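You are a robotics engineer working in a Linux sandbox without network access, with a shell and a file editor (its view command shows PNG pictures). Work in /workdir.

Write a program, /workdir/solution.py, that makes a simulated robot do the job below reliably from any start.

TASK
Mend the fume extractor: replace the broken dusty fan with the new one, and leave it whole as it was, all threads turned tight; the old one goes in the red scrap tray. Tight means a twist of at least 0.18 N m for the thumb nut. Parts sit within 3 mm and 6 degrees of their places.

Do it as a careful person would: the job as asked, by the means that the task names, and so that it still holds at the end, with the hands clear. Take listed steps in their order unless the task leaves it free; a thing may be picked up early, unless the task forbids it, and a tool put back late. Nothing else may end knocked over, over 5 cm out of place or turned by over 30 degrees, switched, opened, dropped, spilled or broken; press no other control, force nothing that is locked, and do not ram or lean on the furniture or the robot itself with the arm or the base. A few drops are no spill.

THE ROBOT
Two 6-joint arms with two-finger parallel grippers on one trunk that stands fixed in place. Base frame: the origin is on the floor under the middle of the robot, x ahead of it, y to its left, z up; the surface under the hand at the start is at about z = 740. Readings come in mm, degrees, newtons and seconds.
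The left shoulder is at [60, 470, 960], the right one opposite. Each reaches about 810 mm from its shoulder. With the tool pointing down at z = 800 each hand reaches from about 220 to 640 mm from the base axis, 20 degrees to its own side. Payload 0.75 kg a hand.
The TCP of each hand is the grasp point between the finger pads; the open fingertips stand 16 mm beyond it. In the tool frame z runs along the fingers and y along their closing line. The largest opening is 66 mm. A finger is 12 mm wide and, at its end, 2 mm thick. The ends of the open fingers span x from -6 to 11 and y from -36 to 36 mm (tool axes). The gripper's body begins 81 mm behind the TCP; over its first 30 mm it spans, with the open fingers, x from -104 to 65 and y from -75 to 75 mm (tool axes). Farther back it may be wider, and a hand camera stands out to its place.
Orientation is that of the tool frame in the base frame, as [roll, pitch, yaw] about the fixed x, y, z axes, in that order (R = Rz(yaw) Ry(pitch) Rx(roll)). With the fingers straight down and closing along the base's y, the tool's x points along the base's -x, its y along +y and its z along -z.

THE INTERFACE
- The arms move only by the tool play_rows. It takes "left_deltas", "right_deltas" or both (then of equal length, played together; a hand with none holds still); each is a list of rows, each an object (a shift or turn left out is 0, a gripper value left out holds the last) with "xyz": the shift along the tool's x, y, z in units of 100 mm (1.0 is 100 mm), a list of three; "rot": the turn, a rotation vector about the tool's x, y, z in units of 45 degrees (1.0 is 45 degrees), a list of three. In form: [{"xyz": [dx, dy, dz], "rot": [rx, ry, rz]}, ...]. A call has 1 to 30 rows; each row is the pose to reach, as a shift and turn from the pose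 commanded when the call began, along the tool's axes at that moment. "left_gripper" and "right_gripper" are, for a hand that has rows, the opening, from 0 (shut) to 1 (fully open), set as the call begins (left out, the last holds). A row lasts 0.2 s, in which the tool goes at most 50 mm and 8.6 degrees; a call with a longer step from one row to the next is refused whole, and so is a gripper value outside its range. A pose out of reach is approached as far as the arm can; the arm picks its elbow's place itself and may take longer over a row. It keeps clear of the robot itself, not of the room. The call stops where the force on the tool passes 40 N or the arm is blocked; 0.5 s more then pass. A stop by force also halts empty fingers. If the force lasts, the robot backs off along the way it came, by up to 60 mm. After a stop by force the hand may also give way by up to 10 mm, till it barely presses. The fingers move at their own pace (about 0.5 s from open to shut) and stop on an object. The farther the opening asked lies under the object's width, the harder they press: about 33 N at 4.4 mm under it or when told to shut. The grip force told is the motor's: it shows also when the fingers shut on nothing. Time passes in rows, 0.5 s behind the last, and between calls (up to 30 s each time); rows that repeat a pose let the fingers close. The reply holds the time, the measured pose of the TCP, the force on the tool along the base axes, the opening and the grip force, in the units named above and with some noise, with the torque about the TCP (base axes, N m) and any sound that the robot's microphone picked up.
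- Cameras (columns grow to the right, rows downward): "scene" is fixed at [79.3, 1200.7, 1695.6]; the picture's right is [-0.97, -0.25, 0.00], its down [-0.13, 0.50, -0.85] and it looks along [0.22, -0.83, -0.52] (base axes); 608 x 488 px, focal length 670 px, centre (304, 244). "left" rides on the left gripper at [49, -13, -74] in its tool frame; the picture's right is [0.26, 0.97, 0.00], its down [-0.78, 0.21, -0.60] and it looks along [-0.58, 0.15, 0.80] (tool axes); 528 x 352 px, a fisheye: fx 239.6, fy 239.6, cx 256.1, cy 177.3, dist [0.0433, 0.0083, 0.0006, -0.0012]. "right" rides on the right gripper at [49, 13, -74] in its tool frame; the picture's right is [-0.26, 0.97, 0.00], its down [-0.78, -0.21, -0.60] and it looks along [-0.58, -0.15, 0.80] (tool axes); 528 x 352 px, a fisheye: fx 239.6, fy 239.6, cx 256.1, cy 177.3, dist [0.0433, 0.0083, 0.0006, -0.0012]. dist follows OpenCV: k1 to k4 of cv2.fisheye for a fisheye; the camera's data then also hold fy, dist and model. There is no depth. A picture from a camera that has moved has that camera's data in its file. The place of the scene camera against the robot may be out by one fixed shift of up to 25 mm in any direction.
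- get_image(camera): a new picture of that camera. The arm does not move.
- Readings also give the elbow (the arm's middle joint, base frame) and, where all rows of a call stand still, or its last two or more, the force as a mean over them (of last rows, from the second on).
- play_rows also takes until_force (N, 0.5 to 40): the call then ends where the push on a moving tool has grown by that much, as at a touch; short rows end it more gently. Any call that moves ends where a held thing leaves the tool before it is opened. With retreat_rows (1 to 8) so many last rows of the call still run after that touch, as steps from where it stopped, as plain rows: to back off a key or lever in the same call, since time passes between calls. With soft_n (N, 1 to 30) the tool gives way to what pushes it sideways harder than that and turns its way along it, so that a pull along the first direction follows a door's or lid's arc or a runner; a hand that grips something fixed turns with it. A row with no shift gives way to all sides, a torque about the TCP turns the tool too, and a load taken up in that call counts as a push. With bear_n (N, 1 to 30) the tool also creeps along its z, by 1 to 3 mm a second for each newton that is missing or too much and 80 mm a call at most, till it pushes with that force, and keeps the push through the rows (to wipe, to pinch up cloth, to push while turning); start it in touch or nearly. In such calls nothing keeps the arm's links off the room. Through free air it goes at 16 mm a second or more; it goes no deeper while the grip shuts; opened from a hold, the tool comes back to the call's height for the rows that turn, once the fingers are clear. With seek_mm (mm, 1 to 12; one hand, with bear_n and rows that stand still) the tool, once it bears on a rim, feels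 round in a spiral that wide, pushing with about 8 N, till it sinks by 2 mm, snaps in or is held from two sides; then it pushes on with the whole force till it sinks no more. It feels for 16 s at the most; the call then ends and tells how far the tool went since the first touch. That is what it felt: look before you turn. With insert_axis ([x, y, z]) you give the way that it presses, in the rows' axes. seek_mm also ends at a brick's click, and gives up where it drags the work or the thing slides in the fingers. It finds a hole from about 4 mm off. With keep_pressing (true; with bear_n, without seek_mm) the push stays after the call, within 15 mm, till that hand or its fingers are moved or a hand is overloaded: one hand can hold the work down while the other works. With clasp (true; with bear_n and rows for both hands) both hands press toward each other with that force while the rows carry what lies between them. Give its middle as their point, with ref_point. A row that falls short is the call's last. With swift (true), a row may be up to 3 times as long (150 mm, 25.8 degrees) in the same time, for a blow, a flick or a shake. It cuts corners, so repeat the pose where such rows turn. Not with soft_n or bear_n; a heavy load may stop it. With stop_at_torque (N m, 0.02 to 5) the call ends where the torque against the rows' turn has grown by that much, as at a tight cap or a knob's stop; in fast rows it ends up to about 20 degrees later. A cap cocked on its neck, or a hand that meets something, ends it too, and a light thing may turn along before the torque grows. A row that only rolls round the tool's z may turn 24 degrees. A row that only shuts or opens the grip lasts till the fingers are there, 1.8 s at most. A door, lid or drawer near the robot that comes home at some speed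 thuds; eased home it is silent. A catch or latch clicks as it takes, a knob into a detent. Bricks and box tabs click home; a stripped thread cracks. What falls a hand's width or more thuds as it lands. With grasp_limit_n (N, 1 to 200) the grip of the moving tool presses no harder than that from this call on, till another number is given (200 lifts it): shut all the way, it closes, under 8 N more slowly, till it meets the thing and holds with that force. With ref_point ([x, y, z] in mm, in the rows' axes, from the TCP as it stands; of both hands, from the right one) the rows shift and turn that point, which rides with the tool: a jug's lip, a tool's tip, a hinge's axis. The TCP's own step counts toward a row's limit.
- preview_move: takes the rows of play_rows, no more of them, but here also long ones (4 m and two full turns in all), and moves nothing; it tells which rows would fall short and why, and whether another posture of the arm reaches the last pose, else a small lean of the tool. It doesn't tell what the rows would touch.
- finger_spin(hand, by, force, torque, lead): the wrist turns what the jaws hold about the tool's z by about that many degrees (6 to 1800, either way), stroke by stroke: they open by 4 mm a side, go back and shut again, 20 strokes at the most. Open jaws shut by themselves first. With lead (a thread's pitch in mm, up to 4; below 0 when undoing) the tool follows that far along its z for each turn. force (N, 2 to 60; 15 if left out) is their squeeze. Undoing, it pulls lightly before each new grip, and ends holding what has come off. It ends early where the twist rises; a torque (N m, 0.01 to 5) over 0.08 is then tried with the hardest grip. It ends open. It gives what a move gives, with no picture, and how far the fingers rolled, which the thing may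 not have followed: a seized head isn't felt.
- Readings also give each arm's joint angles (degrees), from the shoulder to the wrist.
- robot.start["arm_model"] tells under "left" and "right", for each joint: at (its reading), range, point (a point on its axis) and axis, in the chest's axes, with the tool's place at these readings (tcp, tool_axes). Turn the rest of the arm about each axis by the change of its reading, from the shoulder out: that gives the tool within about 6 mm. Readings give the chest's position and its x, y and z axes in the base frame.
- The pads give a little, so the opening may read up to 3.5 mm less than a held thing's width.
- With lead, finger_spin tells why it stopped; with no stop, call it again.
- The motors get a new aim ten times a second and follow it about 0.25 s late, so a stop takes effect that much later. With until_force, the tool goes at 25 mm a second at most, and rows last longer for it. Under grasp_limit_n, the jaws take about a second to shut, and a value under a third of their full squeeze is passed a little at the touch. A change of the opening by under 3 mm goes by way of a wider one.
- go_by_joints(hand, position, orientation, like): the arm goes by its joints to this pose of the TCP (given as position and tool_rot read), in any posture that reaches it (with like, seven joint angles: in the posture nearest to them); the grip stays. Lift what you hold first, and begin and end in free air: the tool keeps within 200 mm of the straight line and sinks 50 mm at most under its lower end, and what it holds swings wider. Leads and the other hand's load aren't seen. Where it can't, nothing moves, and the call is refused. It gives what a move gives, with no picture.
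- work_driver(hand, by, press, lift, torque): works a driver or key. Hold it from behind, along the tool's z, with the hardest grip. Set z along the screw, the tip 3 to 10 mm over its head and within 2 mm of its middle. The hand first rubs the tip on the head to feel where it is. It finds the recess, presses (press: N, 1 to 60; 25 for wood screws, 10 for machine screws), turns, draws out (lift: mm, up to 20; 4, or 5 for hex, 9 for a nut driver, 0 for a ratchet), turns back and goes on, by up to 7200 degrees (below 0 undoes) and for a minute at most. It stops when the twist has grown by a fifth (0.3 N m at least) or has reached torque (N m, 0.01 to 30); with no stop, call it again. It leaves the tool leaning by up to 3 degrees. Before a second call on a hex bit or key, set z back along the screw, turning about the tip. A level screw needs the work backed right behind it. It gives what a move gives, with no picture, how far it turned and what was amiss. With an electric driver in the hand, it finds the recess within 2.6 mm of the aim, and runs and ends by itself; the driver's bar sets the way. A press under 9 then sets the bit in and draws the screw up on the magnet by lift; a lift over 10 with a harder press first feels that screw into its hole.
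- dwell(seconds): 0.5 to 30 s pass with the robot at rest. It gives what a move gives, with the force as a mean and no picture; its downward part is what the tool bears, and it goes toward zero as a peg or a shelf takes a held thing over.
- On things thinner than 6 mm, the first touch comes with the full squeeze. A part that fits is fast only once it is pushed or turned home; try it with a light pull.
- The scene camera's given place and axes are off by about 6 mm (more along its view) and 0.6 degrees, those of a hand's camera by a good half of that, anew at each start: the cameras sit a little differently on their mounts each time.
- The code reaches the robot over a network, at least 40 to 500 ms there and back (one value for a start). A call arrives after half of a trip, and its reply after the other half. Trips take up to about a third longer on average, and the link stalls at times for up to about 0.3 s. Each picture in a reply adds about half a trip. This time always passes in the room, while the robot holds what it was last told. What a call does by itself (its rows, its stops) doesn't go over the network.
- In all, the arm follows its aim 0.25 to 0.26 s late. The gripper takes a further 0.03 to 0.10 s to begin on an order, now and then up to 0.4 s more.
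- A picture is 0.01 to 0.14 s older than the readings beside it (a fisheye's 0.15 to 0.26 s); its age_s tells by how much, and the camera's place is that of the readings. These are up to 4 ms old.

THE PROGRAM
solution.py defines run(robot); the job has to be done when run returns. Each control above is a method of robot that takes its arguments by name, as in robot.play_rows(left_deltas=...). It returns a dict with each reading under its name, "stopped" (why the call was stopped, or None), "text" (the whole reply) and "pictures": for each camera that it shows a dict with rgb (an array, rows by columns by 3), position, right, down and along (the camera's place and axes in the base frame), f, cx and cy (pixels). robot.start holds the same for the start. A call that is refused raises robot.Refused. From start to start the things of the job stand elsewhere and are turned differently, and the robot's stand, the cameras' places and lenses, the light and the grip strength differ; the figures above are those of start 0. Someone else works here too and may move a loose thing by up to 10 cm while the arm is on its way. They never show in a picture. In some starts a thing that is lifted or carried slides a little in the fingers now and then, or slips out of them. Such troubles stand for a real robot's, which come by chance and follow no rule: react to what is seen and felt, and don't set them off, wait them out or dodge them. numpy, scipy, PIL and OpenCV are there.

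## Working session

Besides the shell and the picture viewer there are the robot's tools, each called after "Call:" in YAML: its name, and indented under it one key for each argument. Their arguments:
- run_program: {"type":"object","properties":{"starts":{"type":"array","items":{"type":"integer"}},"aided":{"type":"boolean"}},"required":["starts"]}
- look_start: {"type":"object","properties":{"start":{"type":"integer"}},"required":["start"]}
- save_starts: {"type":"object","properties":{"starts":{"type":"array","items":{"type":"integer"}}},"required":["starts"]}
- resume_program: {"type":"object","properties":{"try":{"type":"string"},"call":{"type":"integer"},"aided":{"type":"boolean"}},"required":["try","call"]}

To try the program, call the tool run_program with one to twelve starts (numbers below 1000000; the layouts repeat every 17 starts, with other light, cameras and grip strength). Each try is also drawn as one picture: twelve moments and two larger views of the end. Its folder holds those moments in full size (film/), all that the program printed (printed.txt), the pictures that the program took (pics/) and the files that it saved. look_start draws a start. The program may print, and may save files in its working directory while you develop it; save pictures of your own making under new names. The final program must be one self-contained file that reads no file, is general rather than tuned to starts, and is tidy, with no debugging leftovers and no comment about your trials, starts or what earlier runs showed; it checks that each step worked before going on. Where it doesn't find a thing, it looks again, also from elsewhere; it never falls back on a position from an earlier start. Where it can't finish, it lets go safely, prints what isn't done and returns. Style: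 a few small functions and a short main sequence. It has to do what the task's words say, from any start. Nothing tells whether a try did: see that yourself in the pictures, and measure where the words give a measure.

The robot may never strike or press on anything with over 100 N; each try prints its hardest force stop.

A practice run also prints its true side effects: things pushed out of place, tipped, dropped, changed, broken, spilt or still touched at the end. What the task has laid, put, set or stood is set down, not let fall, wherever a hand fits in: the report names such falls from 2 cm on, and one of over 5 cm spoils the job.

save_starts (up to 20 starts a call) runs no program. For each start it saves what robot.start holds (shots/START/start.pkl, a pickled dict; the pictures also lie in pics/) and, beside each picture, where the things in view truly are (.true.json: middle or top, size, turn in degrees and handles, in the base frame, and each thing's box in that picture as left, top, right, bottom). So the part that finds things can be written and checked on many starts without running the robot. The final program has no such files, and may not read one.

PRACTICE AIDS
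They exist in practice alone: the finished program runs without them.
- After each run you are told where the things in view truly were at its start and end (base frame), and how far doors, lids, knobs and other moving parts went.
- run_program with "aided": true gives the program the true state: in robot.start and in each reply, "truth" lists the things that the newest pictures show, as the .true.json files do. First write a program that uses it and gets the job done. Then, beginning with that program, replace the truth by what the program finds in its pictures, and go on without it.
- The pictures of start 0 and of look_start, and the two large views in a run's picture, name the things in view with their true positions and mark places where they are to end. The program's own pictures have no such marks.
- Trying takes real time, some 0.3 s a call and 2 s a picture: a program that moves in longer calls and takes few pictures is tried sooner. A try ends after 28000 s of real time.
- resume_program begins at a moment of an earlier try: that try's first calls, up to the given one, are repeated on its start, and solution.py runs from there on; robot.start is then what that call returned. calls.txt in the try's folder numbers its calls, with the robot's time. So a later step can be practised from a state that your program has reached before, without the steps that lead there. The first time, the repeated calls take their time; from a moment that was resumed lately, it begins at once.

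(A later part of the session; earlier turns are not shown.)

View /workdir/pics/scenes0.png

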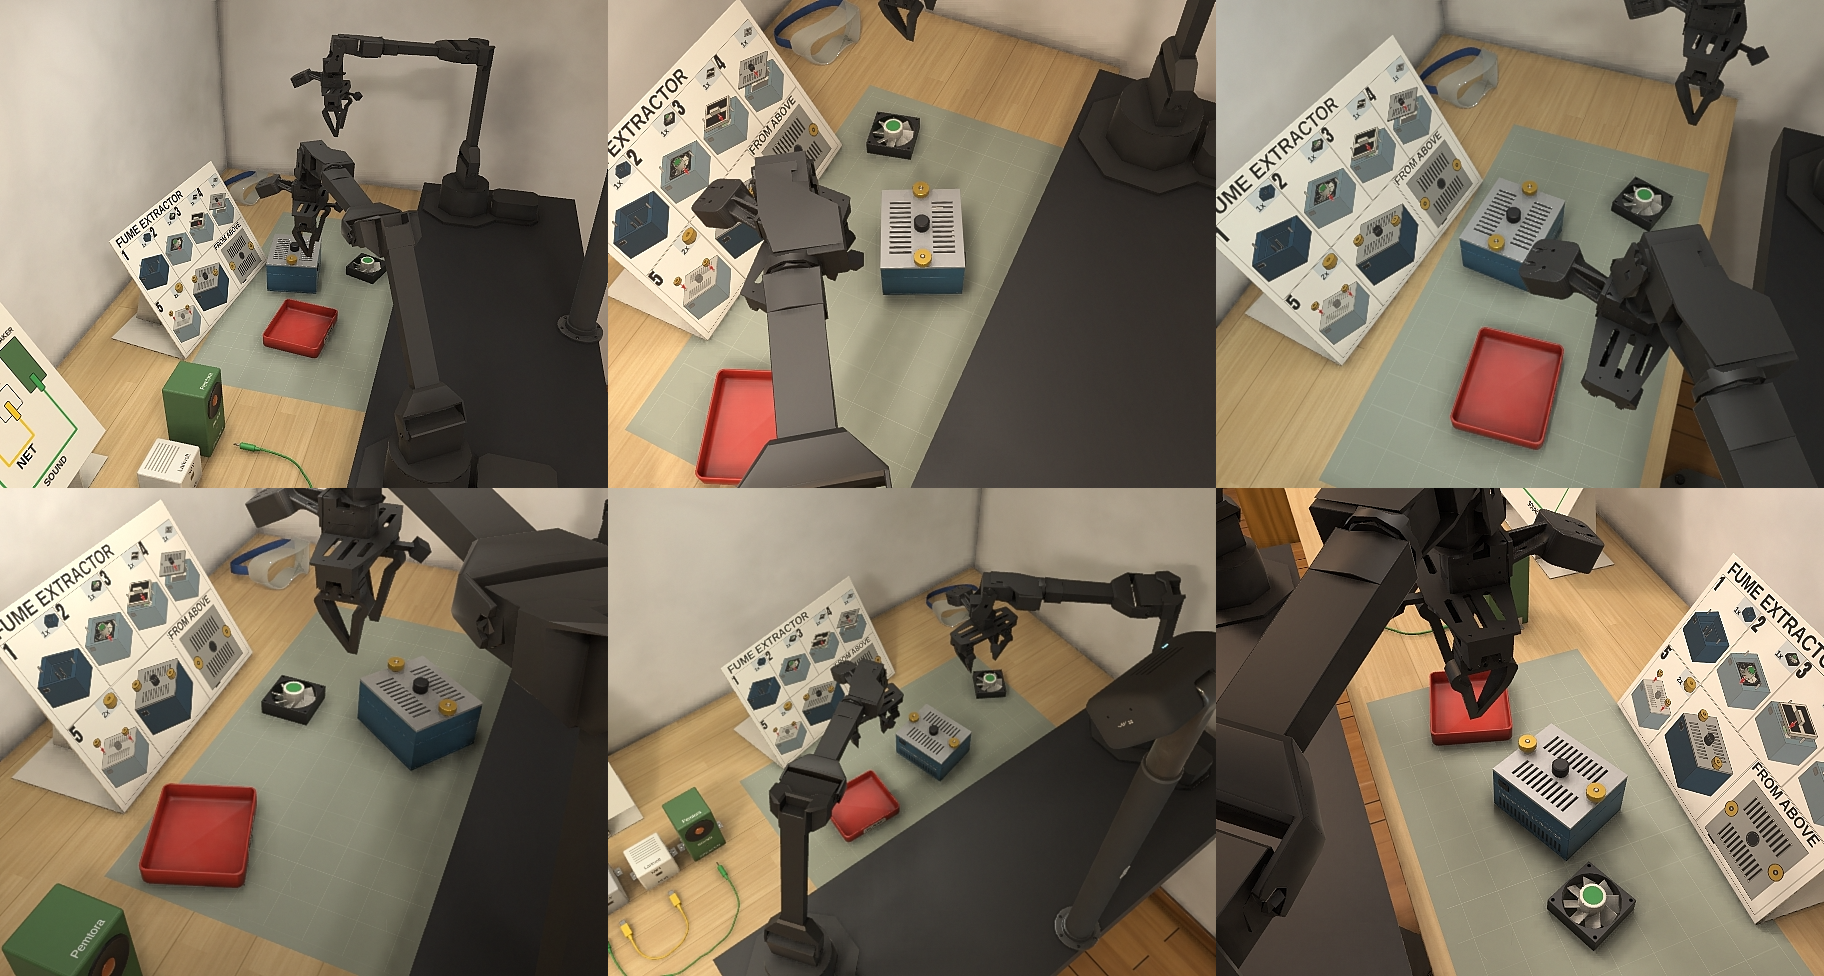

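View /workdir/pics/scenes1.png

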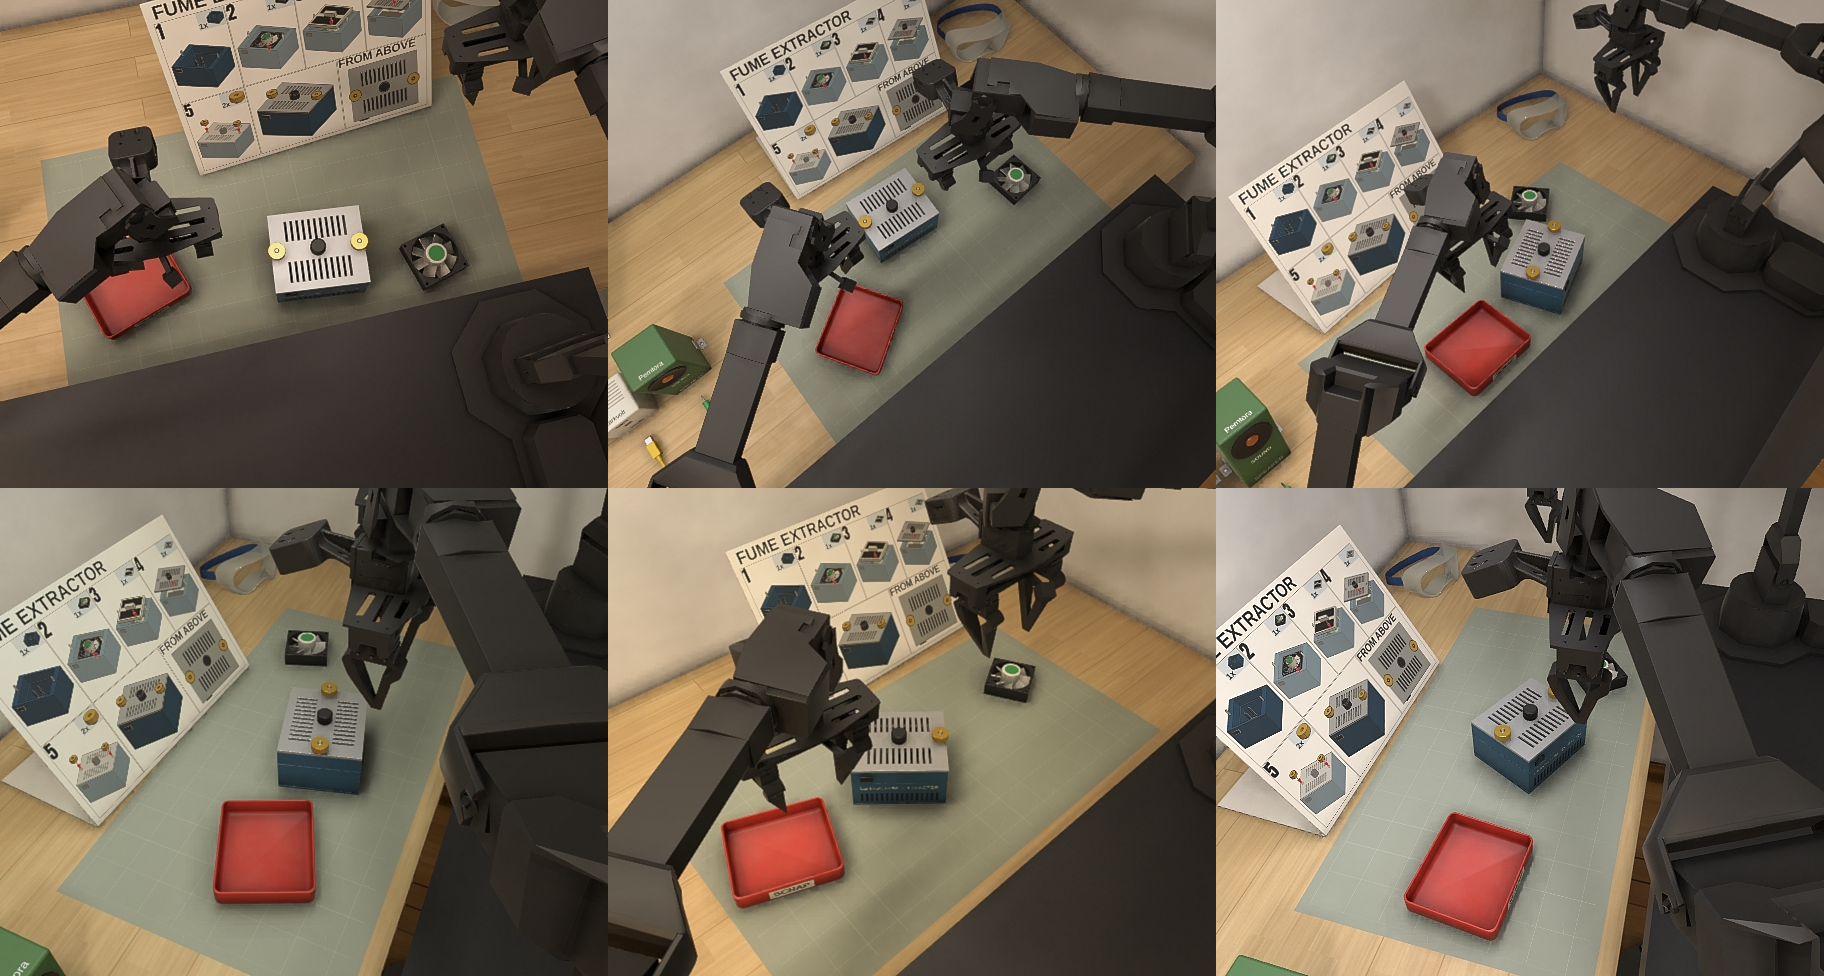

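View /workdir/pics/scenes2.png

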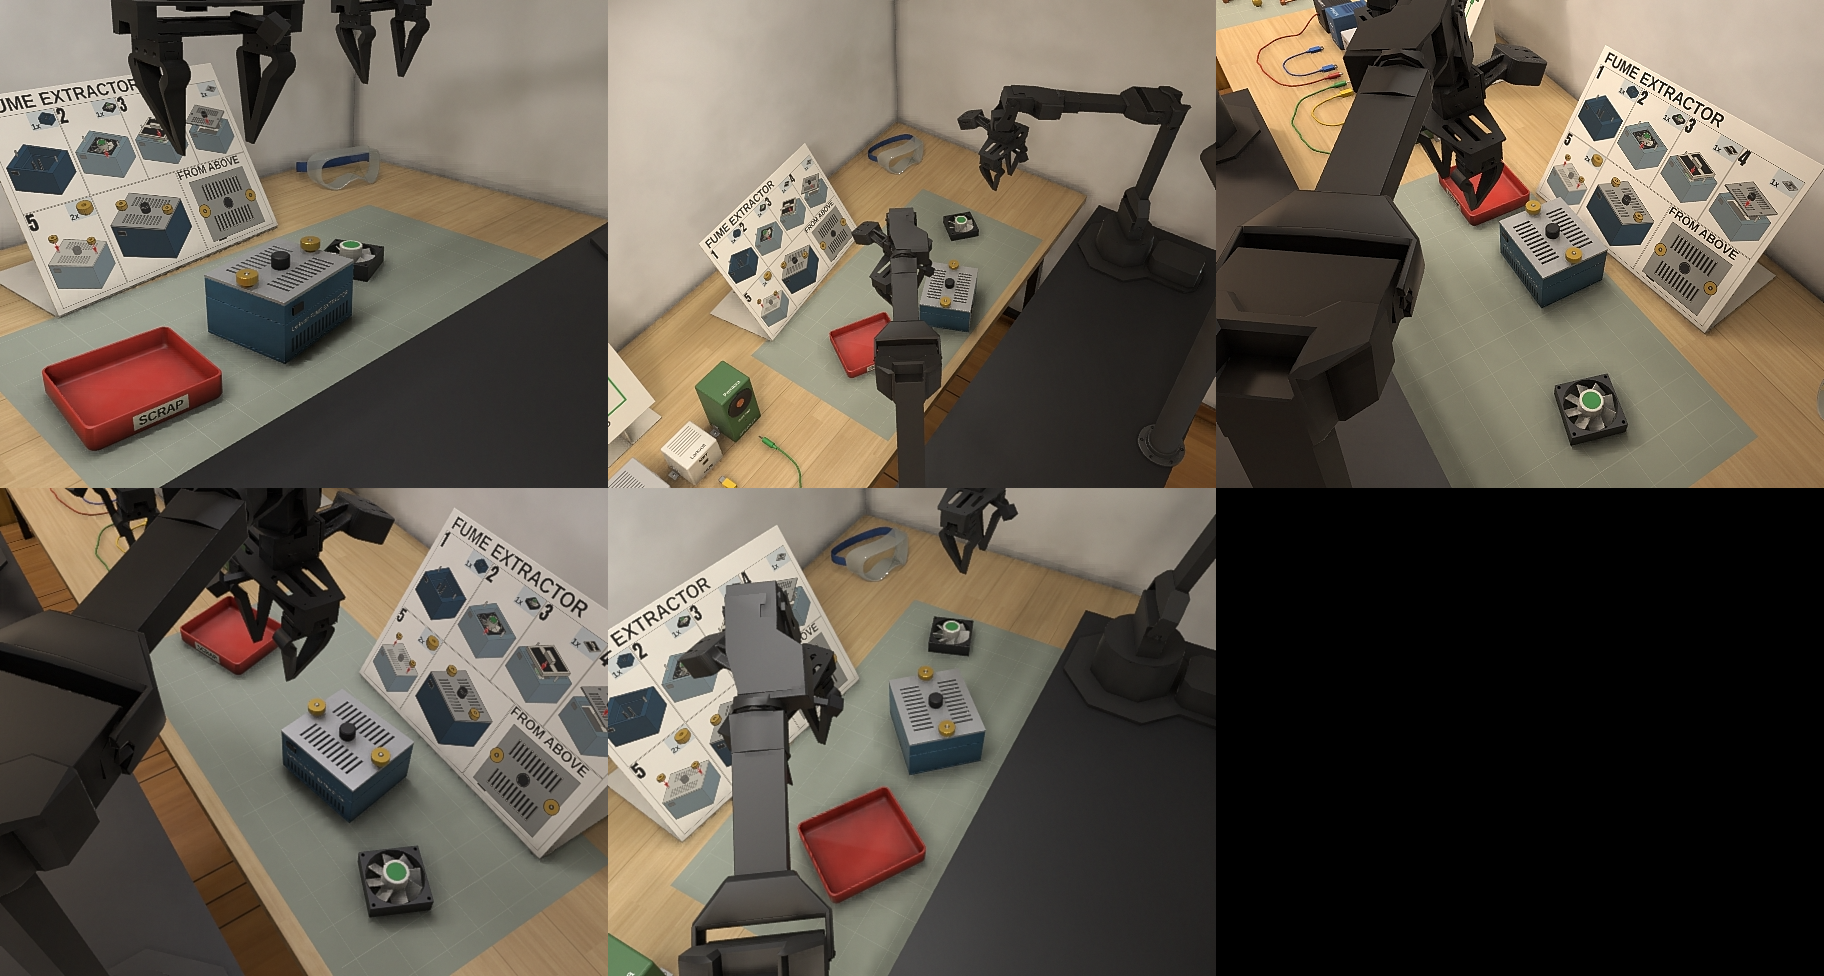

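```bash
cd /workdir; python3 -c "
import pickle,numpy as np,cv2
g=lambda s,c:pickle.load(open(f'shots/{s}/start.pkl','rb'))['pictures'][c]['rgb'][...,::-1]
a=cv2.resize(g(12,'scene')[60:330,0:400],None,fx=4,fy=4,interpolation=cv2.INTER_CUBIC)
cv2.imwrite('pics/a.png',a)
ims=[g(s,c) for s in range(6) for c in ['left','right']]
cv2.imwrite('pics/b.png',np.vstack([np.hstack(ims[i*3:i*3+3]) for i in range(4)]))
"
```

```text
(no output)
```

View /workdir/pics/a.png

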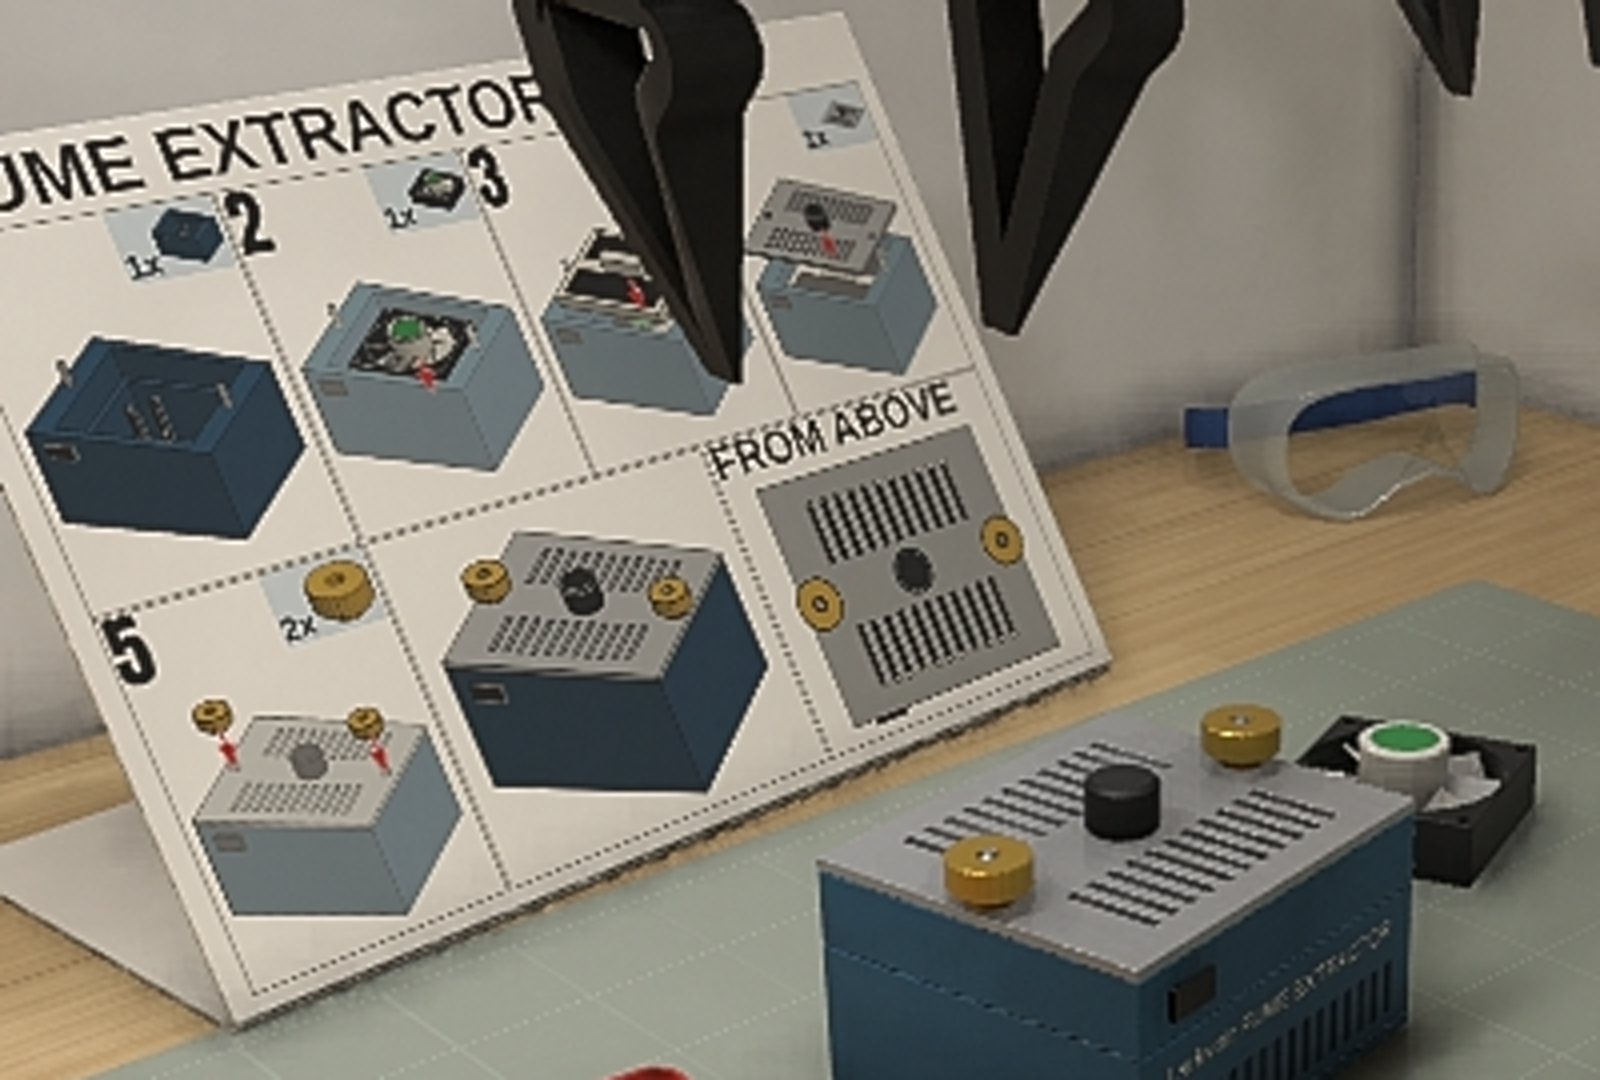

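View /workdir/pics/b.png

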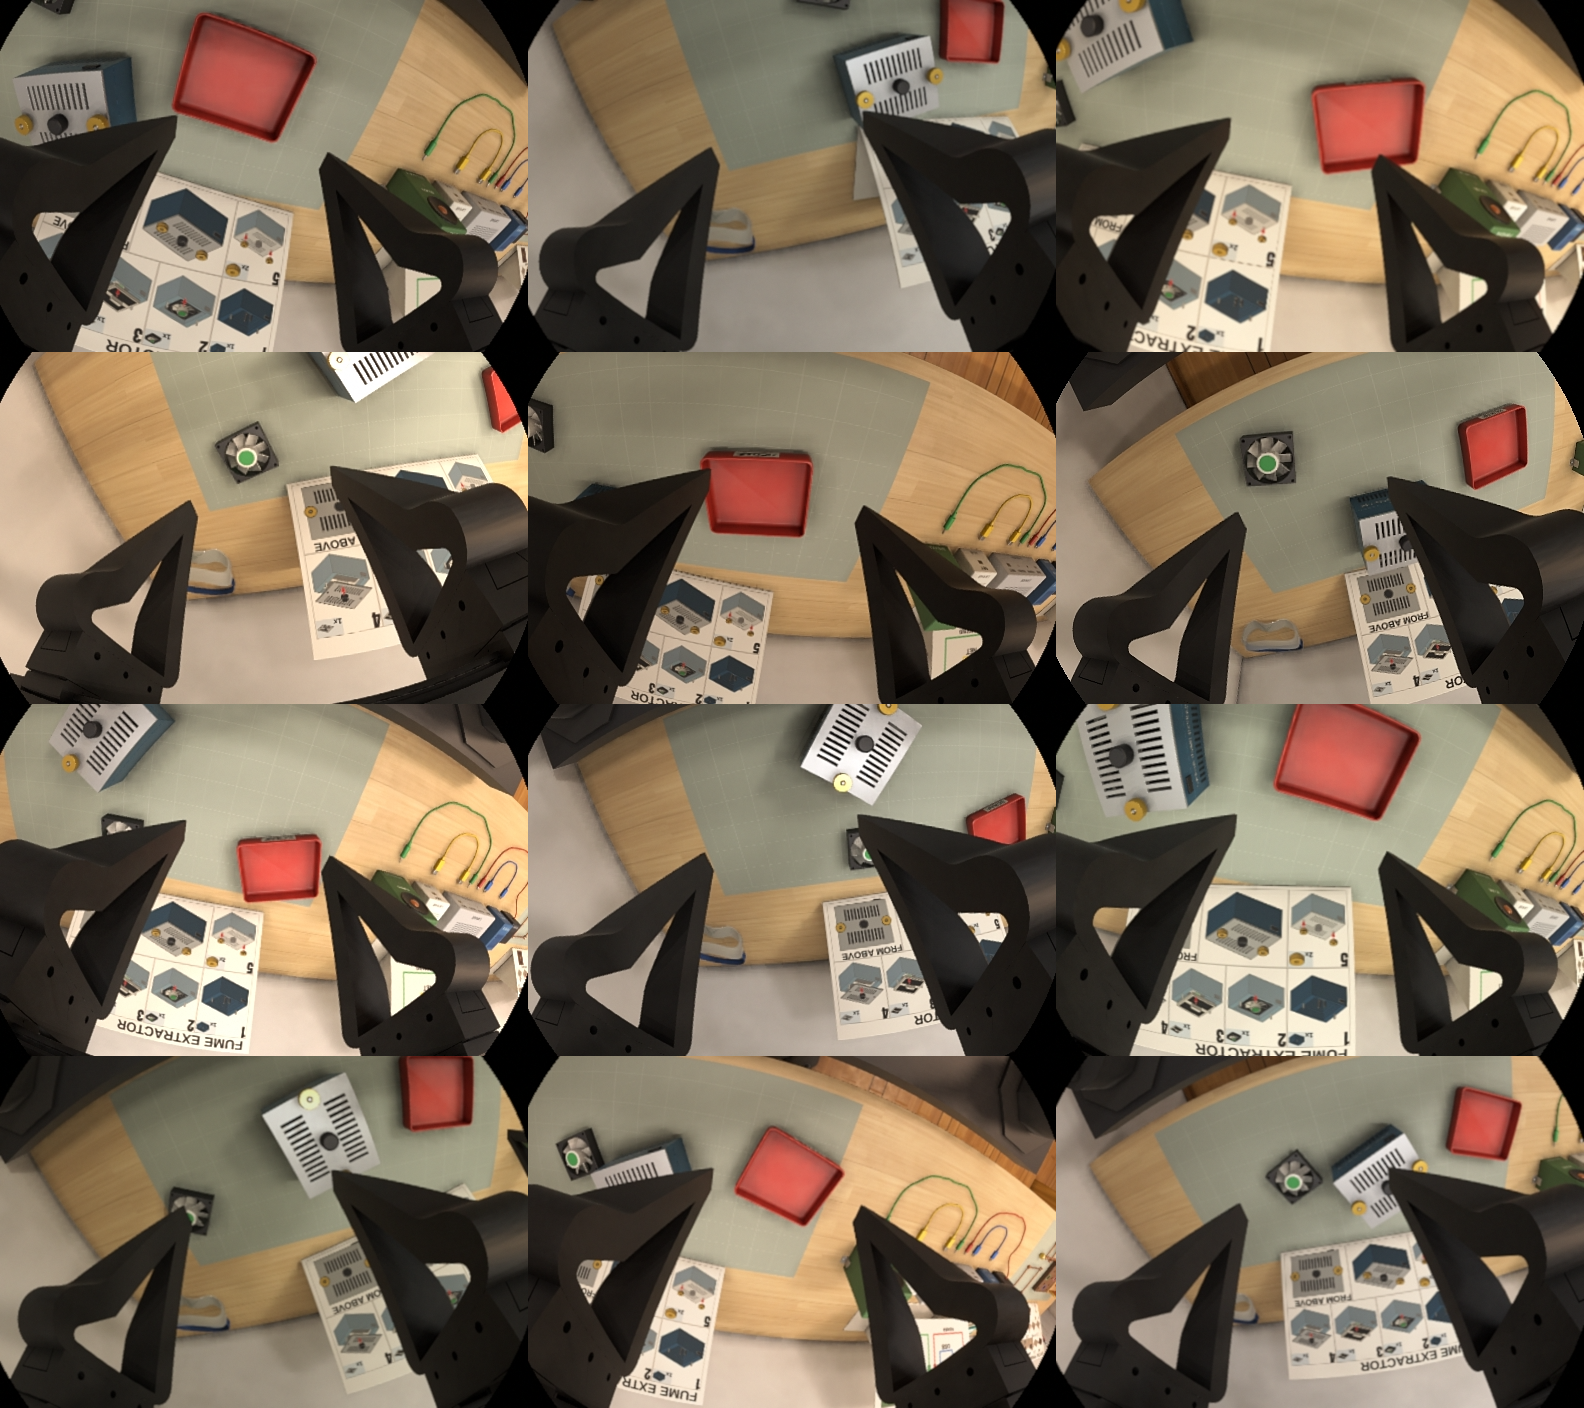

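```bash
cd /workdir; cat > solution.py <<'E'
import numpy as np, time, pickle
from scipy.spatial.transform import Rotation as Rot
def show(tag,r):
    print('==',tag); print(r['text']); print({k:(v if k not in('pictures','text','truth','arm_model') else (list(v) if k=='pictures' else '..')) for k,v in r.items()})
def run(robot):
    s=robot.start
    print([a for a in dir(robot) if not a.startswith('_')])
    print(s['truth'])
    r=robot.go_by_joints(hand='left',position=[300,350,1050],orientation=[180,0,180]); show('gbj',r)
    r=robot.go_by_joints(hand='right',position=[400,-167,950],orientation=[180,0,180]); show('gbj',r)
    r=robot.get_image(camera='right'); show('img',r)
    r=robot.play_rows(right_deltas=[{'xyz':[-0.1*i,0,0.1*i]} for i in range(1,5)]); show('rows',r)
    print(r['truth'])
    r=robot.dwell(seconds=1); show('dwell',r)
    r=robot.get_image(camera='right'); show('img',r)
    r=robot.preview_move(right_deltas=[{'xyz':[-1*i,0,0]} for i in range(1,5)]); show('prev',r)
    r=robot.play_rows(right_deltas=[{'xyz':[0,0,0.1*i]} for i in range(1,4)],right_gripper=0.5); show('rows',r)
    r=robot.play_rows(right_deltas=[{'xyz':[0,0,0]}]*3,right_gripper=0.); show('rows',r)
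    r=robot.get_image(camera='scene'); show('img',r)
    r=robot.go_by_joints(hand='right',position=[480,-100,980],orientation=[180,0,180]); show('gbj',r)
    r=robot.get_image(camera='right'); show('img',r)
    r=robot.go_by_joints(hand='right',position=[275,-235,820],orientation=[180,0,180]); show('gbj',r)
    r=robot.play_rows(right_deltas=[{'xyz':[0,0,0]}]*3,right_gripper=1.); show('rows',r)
E
```

```text
(no output)
```

Call:
run_program:
  starts: [0]
  aided: true

```text
start 0: the program ran to its end; ended at 15 s after 14 calls; force stops 0; side effects: none; picture: runs/002_start0/film.png
truly, at the start (base frame, mm): extractor housing middle [449.0, -167.0, 789.0], turned -81.0 degrees; new fan middle [275.0, -235.0, 758.0], turned 161.0 degrees; carbon filter middle [449.0, -167.0, 805.0], turned -81.0 degrees; extractor grille middle [449.0, -167.0, 828.0], turned -81.0 degrees; thumb nut middle [439.0, -105.0, 829.0], turned -81.0 degrees; thumb nut middle [458.0, -228.0, 829.0], turned -81.0 degrees; scrap top [375.0, 46.0, 744.0], turned -95.0 degrees; red scrap tray middle [375.0, 46.0, 755.0], turned -95.0 degrees; leaflet middle [657.0, -20.0, 873.0], turned -97.0 degrees; green plug middle [384.0, 396.0, 746.0], turned -90.0 degrees
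truly, at the end (base frame, mm): extractor housing middle [449.0, -167.0, 789.0], turned -81.0 degrees; new fan middle [275.0, -235.0, 758.0], turned 161.0 degrees; carbon filter middle [449.0, -167.0, 805.0], turned -81.0 degrees; extractor grille middle [449.0, -167.0, 828.0], turned -81.0 degrees; thumb nut middle [439.0, -105.0, 829.0], turned -81.0 degrees; thumb nut middle [458.0, -228.0, 829.0], turned -81.0 degrees; scrap top [375.0, 46.0, 744.0], turned -95.0 degrees; green plug middle [384.0, 396.0, 746.0], turned -90.0 degrees; red scrap tray middle [375.0, 46.0, 755.0], turned -95.0 degrees; yellow plug middle [384.0, 510.0, 746.0], turned -90.0 degrees; leaflet middle [657.0, -20.0, 873.0], turned -97.0 degrees
.9], 'left_force': [2.3, -1.3, 0.6], 'left_wrist_torque': [0.03, 0.04, 0.06], 'left_gripper_width': 65.9, 'left_gripper_force': 0.0, 'left_joint angles': [26.5, -15.7, 0.0, 109.9, 0.1, 87.5, 26.5], 'left_elbow': [38.8, 480.6, 1268.2], 'right_position': [272.9, -238.4, 810.4], 'right_tool_rot': [-178.7, -1.4, 179.9], 'right_force': [3.8, 3.6, -2.2], 'right_wrist_torque': [-0.11, 0.11, -0.03], 'right_gripper_width': 0.0, 'right_gripper_force': 26.2, 'right_joint angles': [47.3, 13.3, 0.0, 126.3, 0.3, 42.4, 47.1], 'right_elbow': [148.3, -375.3, 1242.3], 'chest position': [0.1, -0.0, 959.9], 'chest axes': [[1.0, 0.0, 0.0], [0.0, 1.0, 0.0], [0.0, 0.0, 1.0]], 'truth': '..', 'pictures': []}
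== rows
time_s: 15.1
left_position: [300.8, 349.8, 1043.3]
left_tool_rot: [179.3, -1.5, -179.9]
left_force: [2.8, -1.2, 0.9]
left_mean force: [2.02, -1.12, 0.35]
left_wrist_torque: [0.05, 0.03, 0.0]
left_gripper_width: 65.9
left_gripper_force: 0.2
left_joint angles: [26.5, -15.8, 0.0, 109.9, 0.1, 87.5, 26.5]
left_elbow: [38.3, 479.3, 1266.7]
right_position: [272.5, -238.8, 810.4]
right_tool_rot: [-178.7, -1.4, 179.9]
right_force: [2.3, 2.6, -2.5]
right_mean force: [2.4, 2.39, -2.24]
right_wrist_torque: [0.01, -0.02, -0.01]
right_gripper_width: 65.9
right_gripper_force: 0.0
right_joint angles: [47.3, 13.2, 0.0, 126.4, 0.3, 42.3, 47.1]
right_elbow: [148.3, -375.3, 1242.3]
right joints allow a turn about the tool's z of: [120.0, -220.0]
chest position: [0.1, -0.0, 959.9]
chest axes: [[1.0, 0.0, 0.0], [0.0, 1.0, 0.0], [0.0, 0.0, 1.0]]
{'stopped': None, 'text': '..', 'time_s': 15.1, 'left_position': [300.8, 349.8, 1043.3], 'left_tool_rot': [179.3, -1.5, -179.9], 'left_force': [2.8, -1.2, 0.9], 'left_mean force': [2.02, -1.12, 0.35], 'left_wrist_torque': [0.05, 0.03, 0.0], 'left_gripper_width': 65.9, 'left_gripper_force': 0.2, 'left_joint angles': [26.5, -15.8, 0.0, 109.9, 0.1, 87.5, 26.5], 'left_elbow': [38.3, 479.3, 1266.7], 'right_position': [272.5, -238.8, 810.4], 'right_tool_rot': [-178.7, -1.4, 179.9], 'right_force': [2.3, 2.6, -2.5], 'right_mean force': [2.4, 2.39, -2.24], 'right_wrist_torque': [0.01, -0.02, -0.01], 'right_gripper_width': 65.9, 'right_gripper_force': 0.0, 'right_joint angles': [47.3, 13.2, 0.0, 126.4, 0.3, 42.3, 47.1], 'right_elbow': [148.3, -375.3, 1242.3], "right joints allow a turn about the tool's z of": [120.0, -220.0], 'chest position': [0.1, -0.0, 959.9], 'chest axes': [[1.0, 0.0, 0.0], [0.0, 1.0, 0.0], [0.0, 0.0, 1.0]], 'truth': '..', 'pictures':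 []}
```

```bash
cd /workdir; ls -R runs/002_start0; cat runs/002_start0/calls.txt; grep -v "^{'stopped" runs/002_start0/printed.txt | grep -v "^left_\|^chest" | cut -c1-400; grep -o "'pictures': .*" runs/002_start0/printed.txt
```

```text
runs/002_start0:
calls.txt
film
film.png
pics
printed.txt
solution.py

runs/002_start0/film:
00_0s.png
01_0s.png
02_6s.png
03_6s.png
04_6s.png
05_9s.png
06_9s.png
07_15s.png
08_15s.png
09_15s.png
10_15s.png
11_15s.png

runs/002_start0/pics:
000_left.json
000_left.png
000_right.json
000_right.png
000_scene.json
000_scene.png
003_right.json
003_right.png
007_right.json
007_right.png
011_scene.json
011_scene.png
013_right.json
013_right.png
1 1.9 s go_by_joints
2 3.1 s go_by_joints
3 3.1 s get_image
4 4.5 s play_rows
5 6.1 s dwell
6 6.1 s get_image
7 6.2 s preview_move
8 7.4 s play_rows
9 8.8 s play_rows
10 8.8 s get_image
11 10.7 s go_by_joints
12 10.7 s get_image
13 13.5 s go_by_joints
14 15.1 s play_rows
['Refused', 'start']
[{'name': 'extractor housing', 'centre': [449.0, -167.0, 789.0], 'size': [142.0, 122.0, 98.0], 'yaw': -81.0, 'tilt': 0, 'foot_top_z': [740.0, 838.0]}, {'name': 'new fan', 'centre': [275.0, -235.0, 758.0], 'size': [80.0, 80.0, 37.0], 'yaw': 161.0, 'tilt': 0, 'foot_top_z': [740.0, 777.0]}, {'name': 'carbon filter', 'centre': [449.0, -167.0, 805.0], 'size': [104.0, 104.0, 24.0], 'yaw': -81.0, 'tilt':
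== gbj
time_s: 1.9
right_position: [389.5, -346.9, 1084.3]
right_tool_rot: [-179.8, -0.3, -179.9]
right_force: [-0.8, -0.9, -1.3]
right_wrist_torque: [0.05, -0.03, -0.02]
right_gripper_width: 65.9
right_gripper_force: 0.1
right_joint angles: [20.5, -1.1, 0.0, 86.7, -0.1, 94.8, 20.4]
right_elbow: [111.2, -451.7, 1260.6]
== gbj
time_s: 3.1
right_position: [396.8, -171.9, 944.6]
right_tool_rot: [-179.1, -0.8, -179.9]
right_force: [-4.6, -3.4, 0.2]
right_wrist_torque: [-0.06, 0.11, -0.04]
right_gripper_width: 65.9
right_gripper_force: 0.0
right_joint angles: [41.6, 21.0, 0.0, 83.3, -0.1, 76.9, 41.5]
right_elbow: [183.8, -363.6, 1219.0]
== img
taken
== rows
time_s: 4.5
right_position: [434.2, -169.1, 903.4]
right_tool_rot: [-179.0, -0.8, -180.0]
right_force: [-5.0, -4.0, -0.5]
right_wrist_torque: [-0.1, 0.1, -0.02]
right_gripper_width: 65.9
right_gripper_force: 0.0
right_joint angles: [38.9, 29.2, 0.0, 78.2, -0.2, 73.9, 38.9]
right_elbow: [211.8, -346.7, 1192.7]
right joints allow a turn about the tool's z of: [130.0, -210.0]
[{'name': 'extractor housing', 'centre': [449.0, -167.0, 789.0], 'size': [142.0, 122.0, 98.0], 'yaw': -81.0, 'tilt': 0, 'foot_top_z': [740.0, 838.0]}, {'name': 'new fan', 'centre': [275.0, -235.0, 758.0], 'size': [80.0, 80.0, 37.0], 'yaw': 161.0, 'tilt': 0, 'foot_top_z': [740.0, 777.0]}, {'name': 'carbon filter', 'centre': [449.0, -167.0, 805.0], 'size': [104.0, 104.0, 24.0], 'yaw': -81.0, 'tilt':
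== dwell
time_s: 6.1
right_position: [434.9, -168.8, 903.2]
right_tool_rot: [-179.1, -0.8, 179.9]
right_force: [-4.0, -3.6, 0.1]
right_mean force: [-4.67, -3.74, -0.03]
right_wrist_torque: [-0.09, 0.11, -0.03]
right_gripper_width: 65.9
right_gripper_force: 0.1
right_joint angles: [38.8, 29.3, 0.0, 78.1, -0.2, 73.8, 38.9]
right_elbow: [215.1, -346.4, 1192.3]
== img
taken
== prev
right hand would fall short: row 2, 3, 4 (row 2: the arm is stretched; short by 77.0 mm and 0.0 degrees; no clear posture reaches the last pose from here)
== rows
time_s: 7.4
right_position: [439.8, -165.8, 879.3]
right_tool_rot: [-179.6, -0.2, 179.9]
right_force: [0.4, 1.0, 2.7]
right_wrist_torque: [-0.08, 0.1, -0.03]
right_gripper_width: 33.1
right_gripper_force: 0.0
right_joint angles: [38.8, 31.4, 0.0, 79.2, -0.2, 69.8, 38.9]
right_elbow: [223.4, -341.6, 1183.6]
right joints allow a turn about the tool's z of: [130.0, -210.0]
== rows
time_s: 8.8
right_position: [439.6, -165.9, 877.5]
right_tool_rot: [-179.7, -0.5, 179.9]
right_force: [0.1, 0.3, 0.7]
right_mean force: [-0.27, -0.07, 1.34]
right_wrist_torque: [-0.06, 0.02, 0.04]
right_gripper_width: 0.0
right_gripper_force: 26.3
right_joint angles: [38.7, 31.7, 0.0, 79.2, 0.1, 69.7, 38.6]
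right_elbow: [224.0, -340.6, 1182.9]
right joints allow a turn about the tool's z of: [130.0, -210.0]
== img
taken
== gbj
time_s: 10.7
right_position: [480.7, -101.9, 971.9]
right_tool_rot: [-179.4, -0.9, 179.9]
right_force: [-7.3, -5.8, -2.4]
right_wrist_torque: [0.06, -0.08, 0.0]
right_gripper_width: 0.0
right_gripper_force: 25.8
right_joint angles: [41.1, 51.2, 0.0, 25.4, 0.2, 104.6, 41.2]
right_elbow: [263.6, -288.7, 1100.9]
== img
taken
== gbj
time_s: 13.5
right_position: [272.9, -238.4, 810.4]
right_tool_rot: [-178.7, -1.4, 179.9]
right_force: [3.8, 3.6, -2.2]
right_wrist_torque: [-0.11, 0.11, -0.03]
right_gripper_width: 0.0
right_gripper_force: 26.2
right_joint angles: [47.3, 13.3, 0.0, 126.3, 0.3, 42.4, 47.1]
right_elbow: [148.3, -375.3, 1242.3]
== rows
time_s: 15.1
right_position: [272.5, -238.8, 810.4]
right_tool_rot: [-178.7, -1.4, 179.9]
right_force: [2.3, 2.6, -2.5]
right_mean force: [2.4, 2.39, -2.24]
right_wrist_torque: [0.01, -0.02, -0.01]
right_gripper_width: 65.9
right_gripper_force: 0.0
right_joint angles: [47.3, 13.2, 0.0, 126.4, 0.3, 42.3, 47.1]
right_elbow: [148.3, -375.3, 1242.3]
right joints allow a turn about the tool's z of: [120.0, -220.0]
'pictures': []}
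'pictures': []}
'pictures': ['right']}
'pictures': []}
'pictures': []}
'pictures': ['right']}
'pictures': []}
'pictures': []}
'pictures': []}
'pictures': ['scene']}
'pictures': []}
'pictures': ['right']}
'pictures': []}
'pictures': []}
```

```bash
cd /workdir; cat > tile.py <<'E'
import sys,cv2,numpy as np,os
# tile.py out ncol scale files...
out,nc,sc=sys.argv[1],int(sys.argv[2]),float(sys.argv[3])
ims=[]
for f in sys.argv[4:]:
    im=cv2.imread(f); im=cv2.resize(im,None,fx=sc,fy=sc,interpolation=cv2.INTER_CUBIC if sc>1 else cv2.INTER_AREA)
    cv2.putText(im,'/'.join(f.split('/')[-3::2]) if 'runs' in f else os.path.basename(f),(3,14),0,0.45,(0,255,255),1)
    ims.append(im)
h=max(i.shape[0] for i in ims);w=max(i.shape[1] for i in ims)
nr=-(-len(ims)//nc)
M=np.zeros((nr*h,nc*w,3),np.uint8)
for k,i in enumerate(ims): M[k//nc*h:k//nc*h+i.shape[0],k%nc*w:k%nc*w+i.shape[1]]=i
cv2.imwrite(out,M)
E
python3 tile.py pics/a.png 2 1.6 runs/002_start0/pics/0{03_right,07_right,11_scene,13_right}.png
```

```text
(no output)
```

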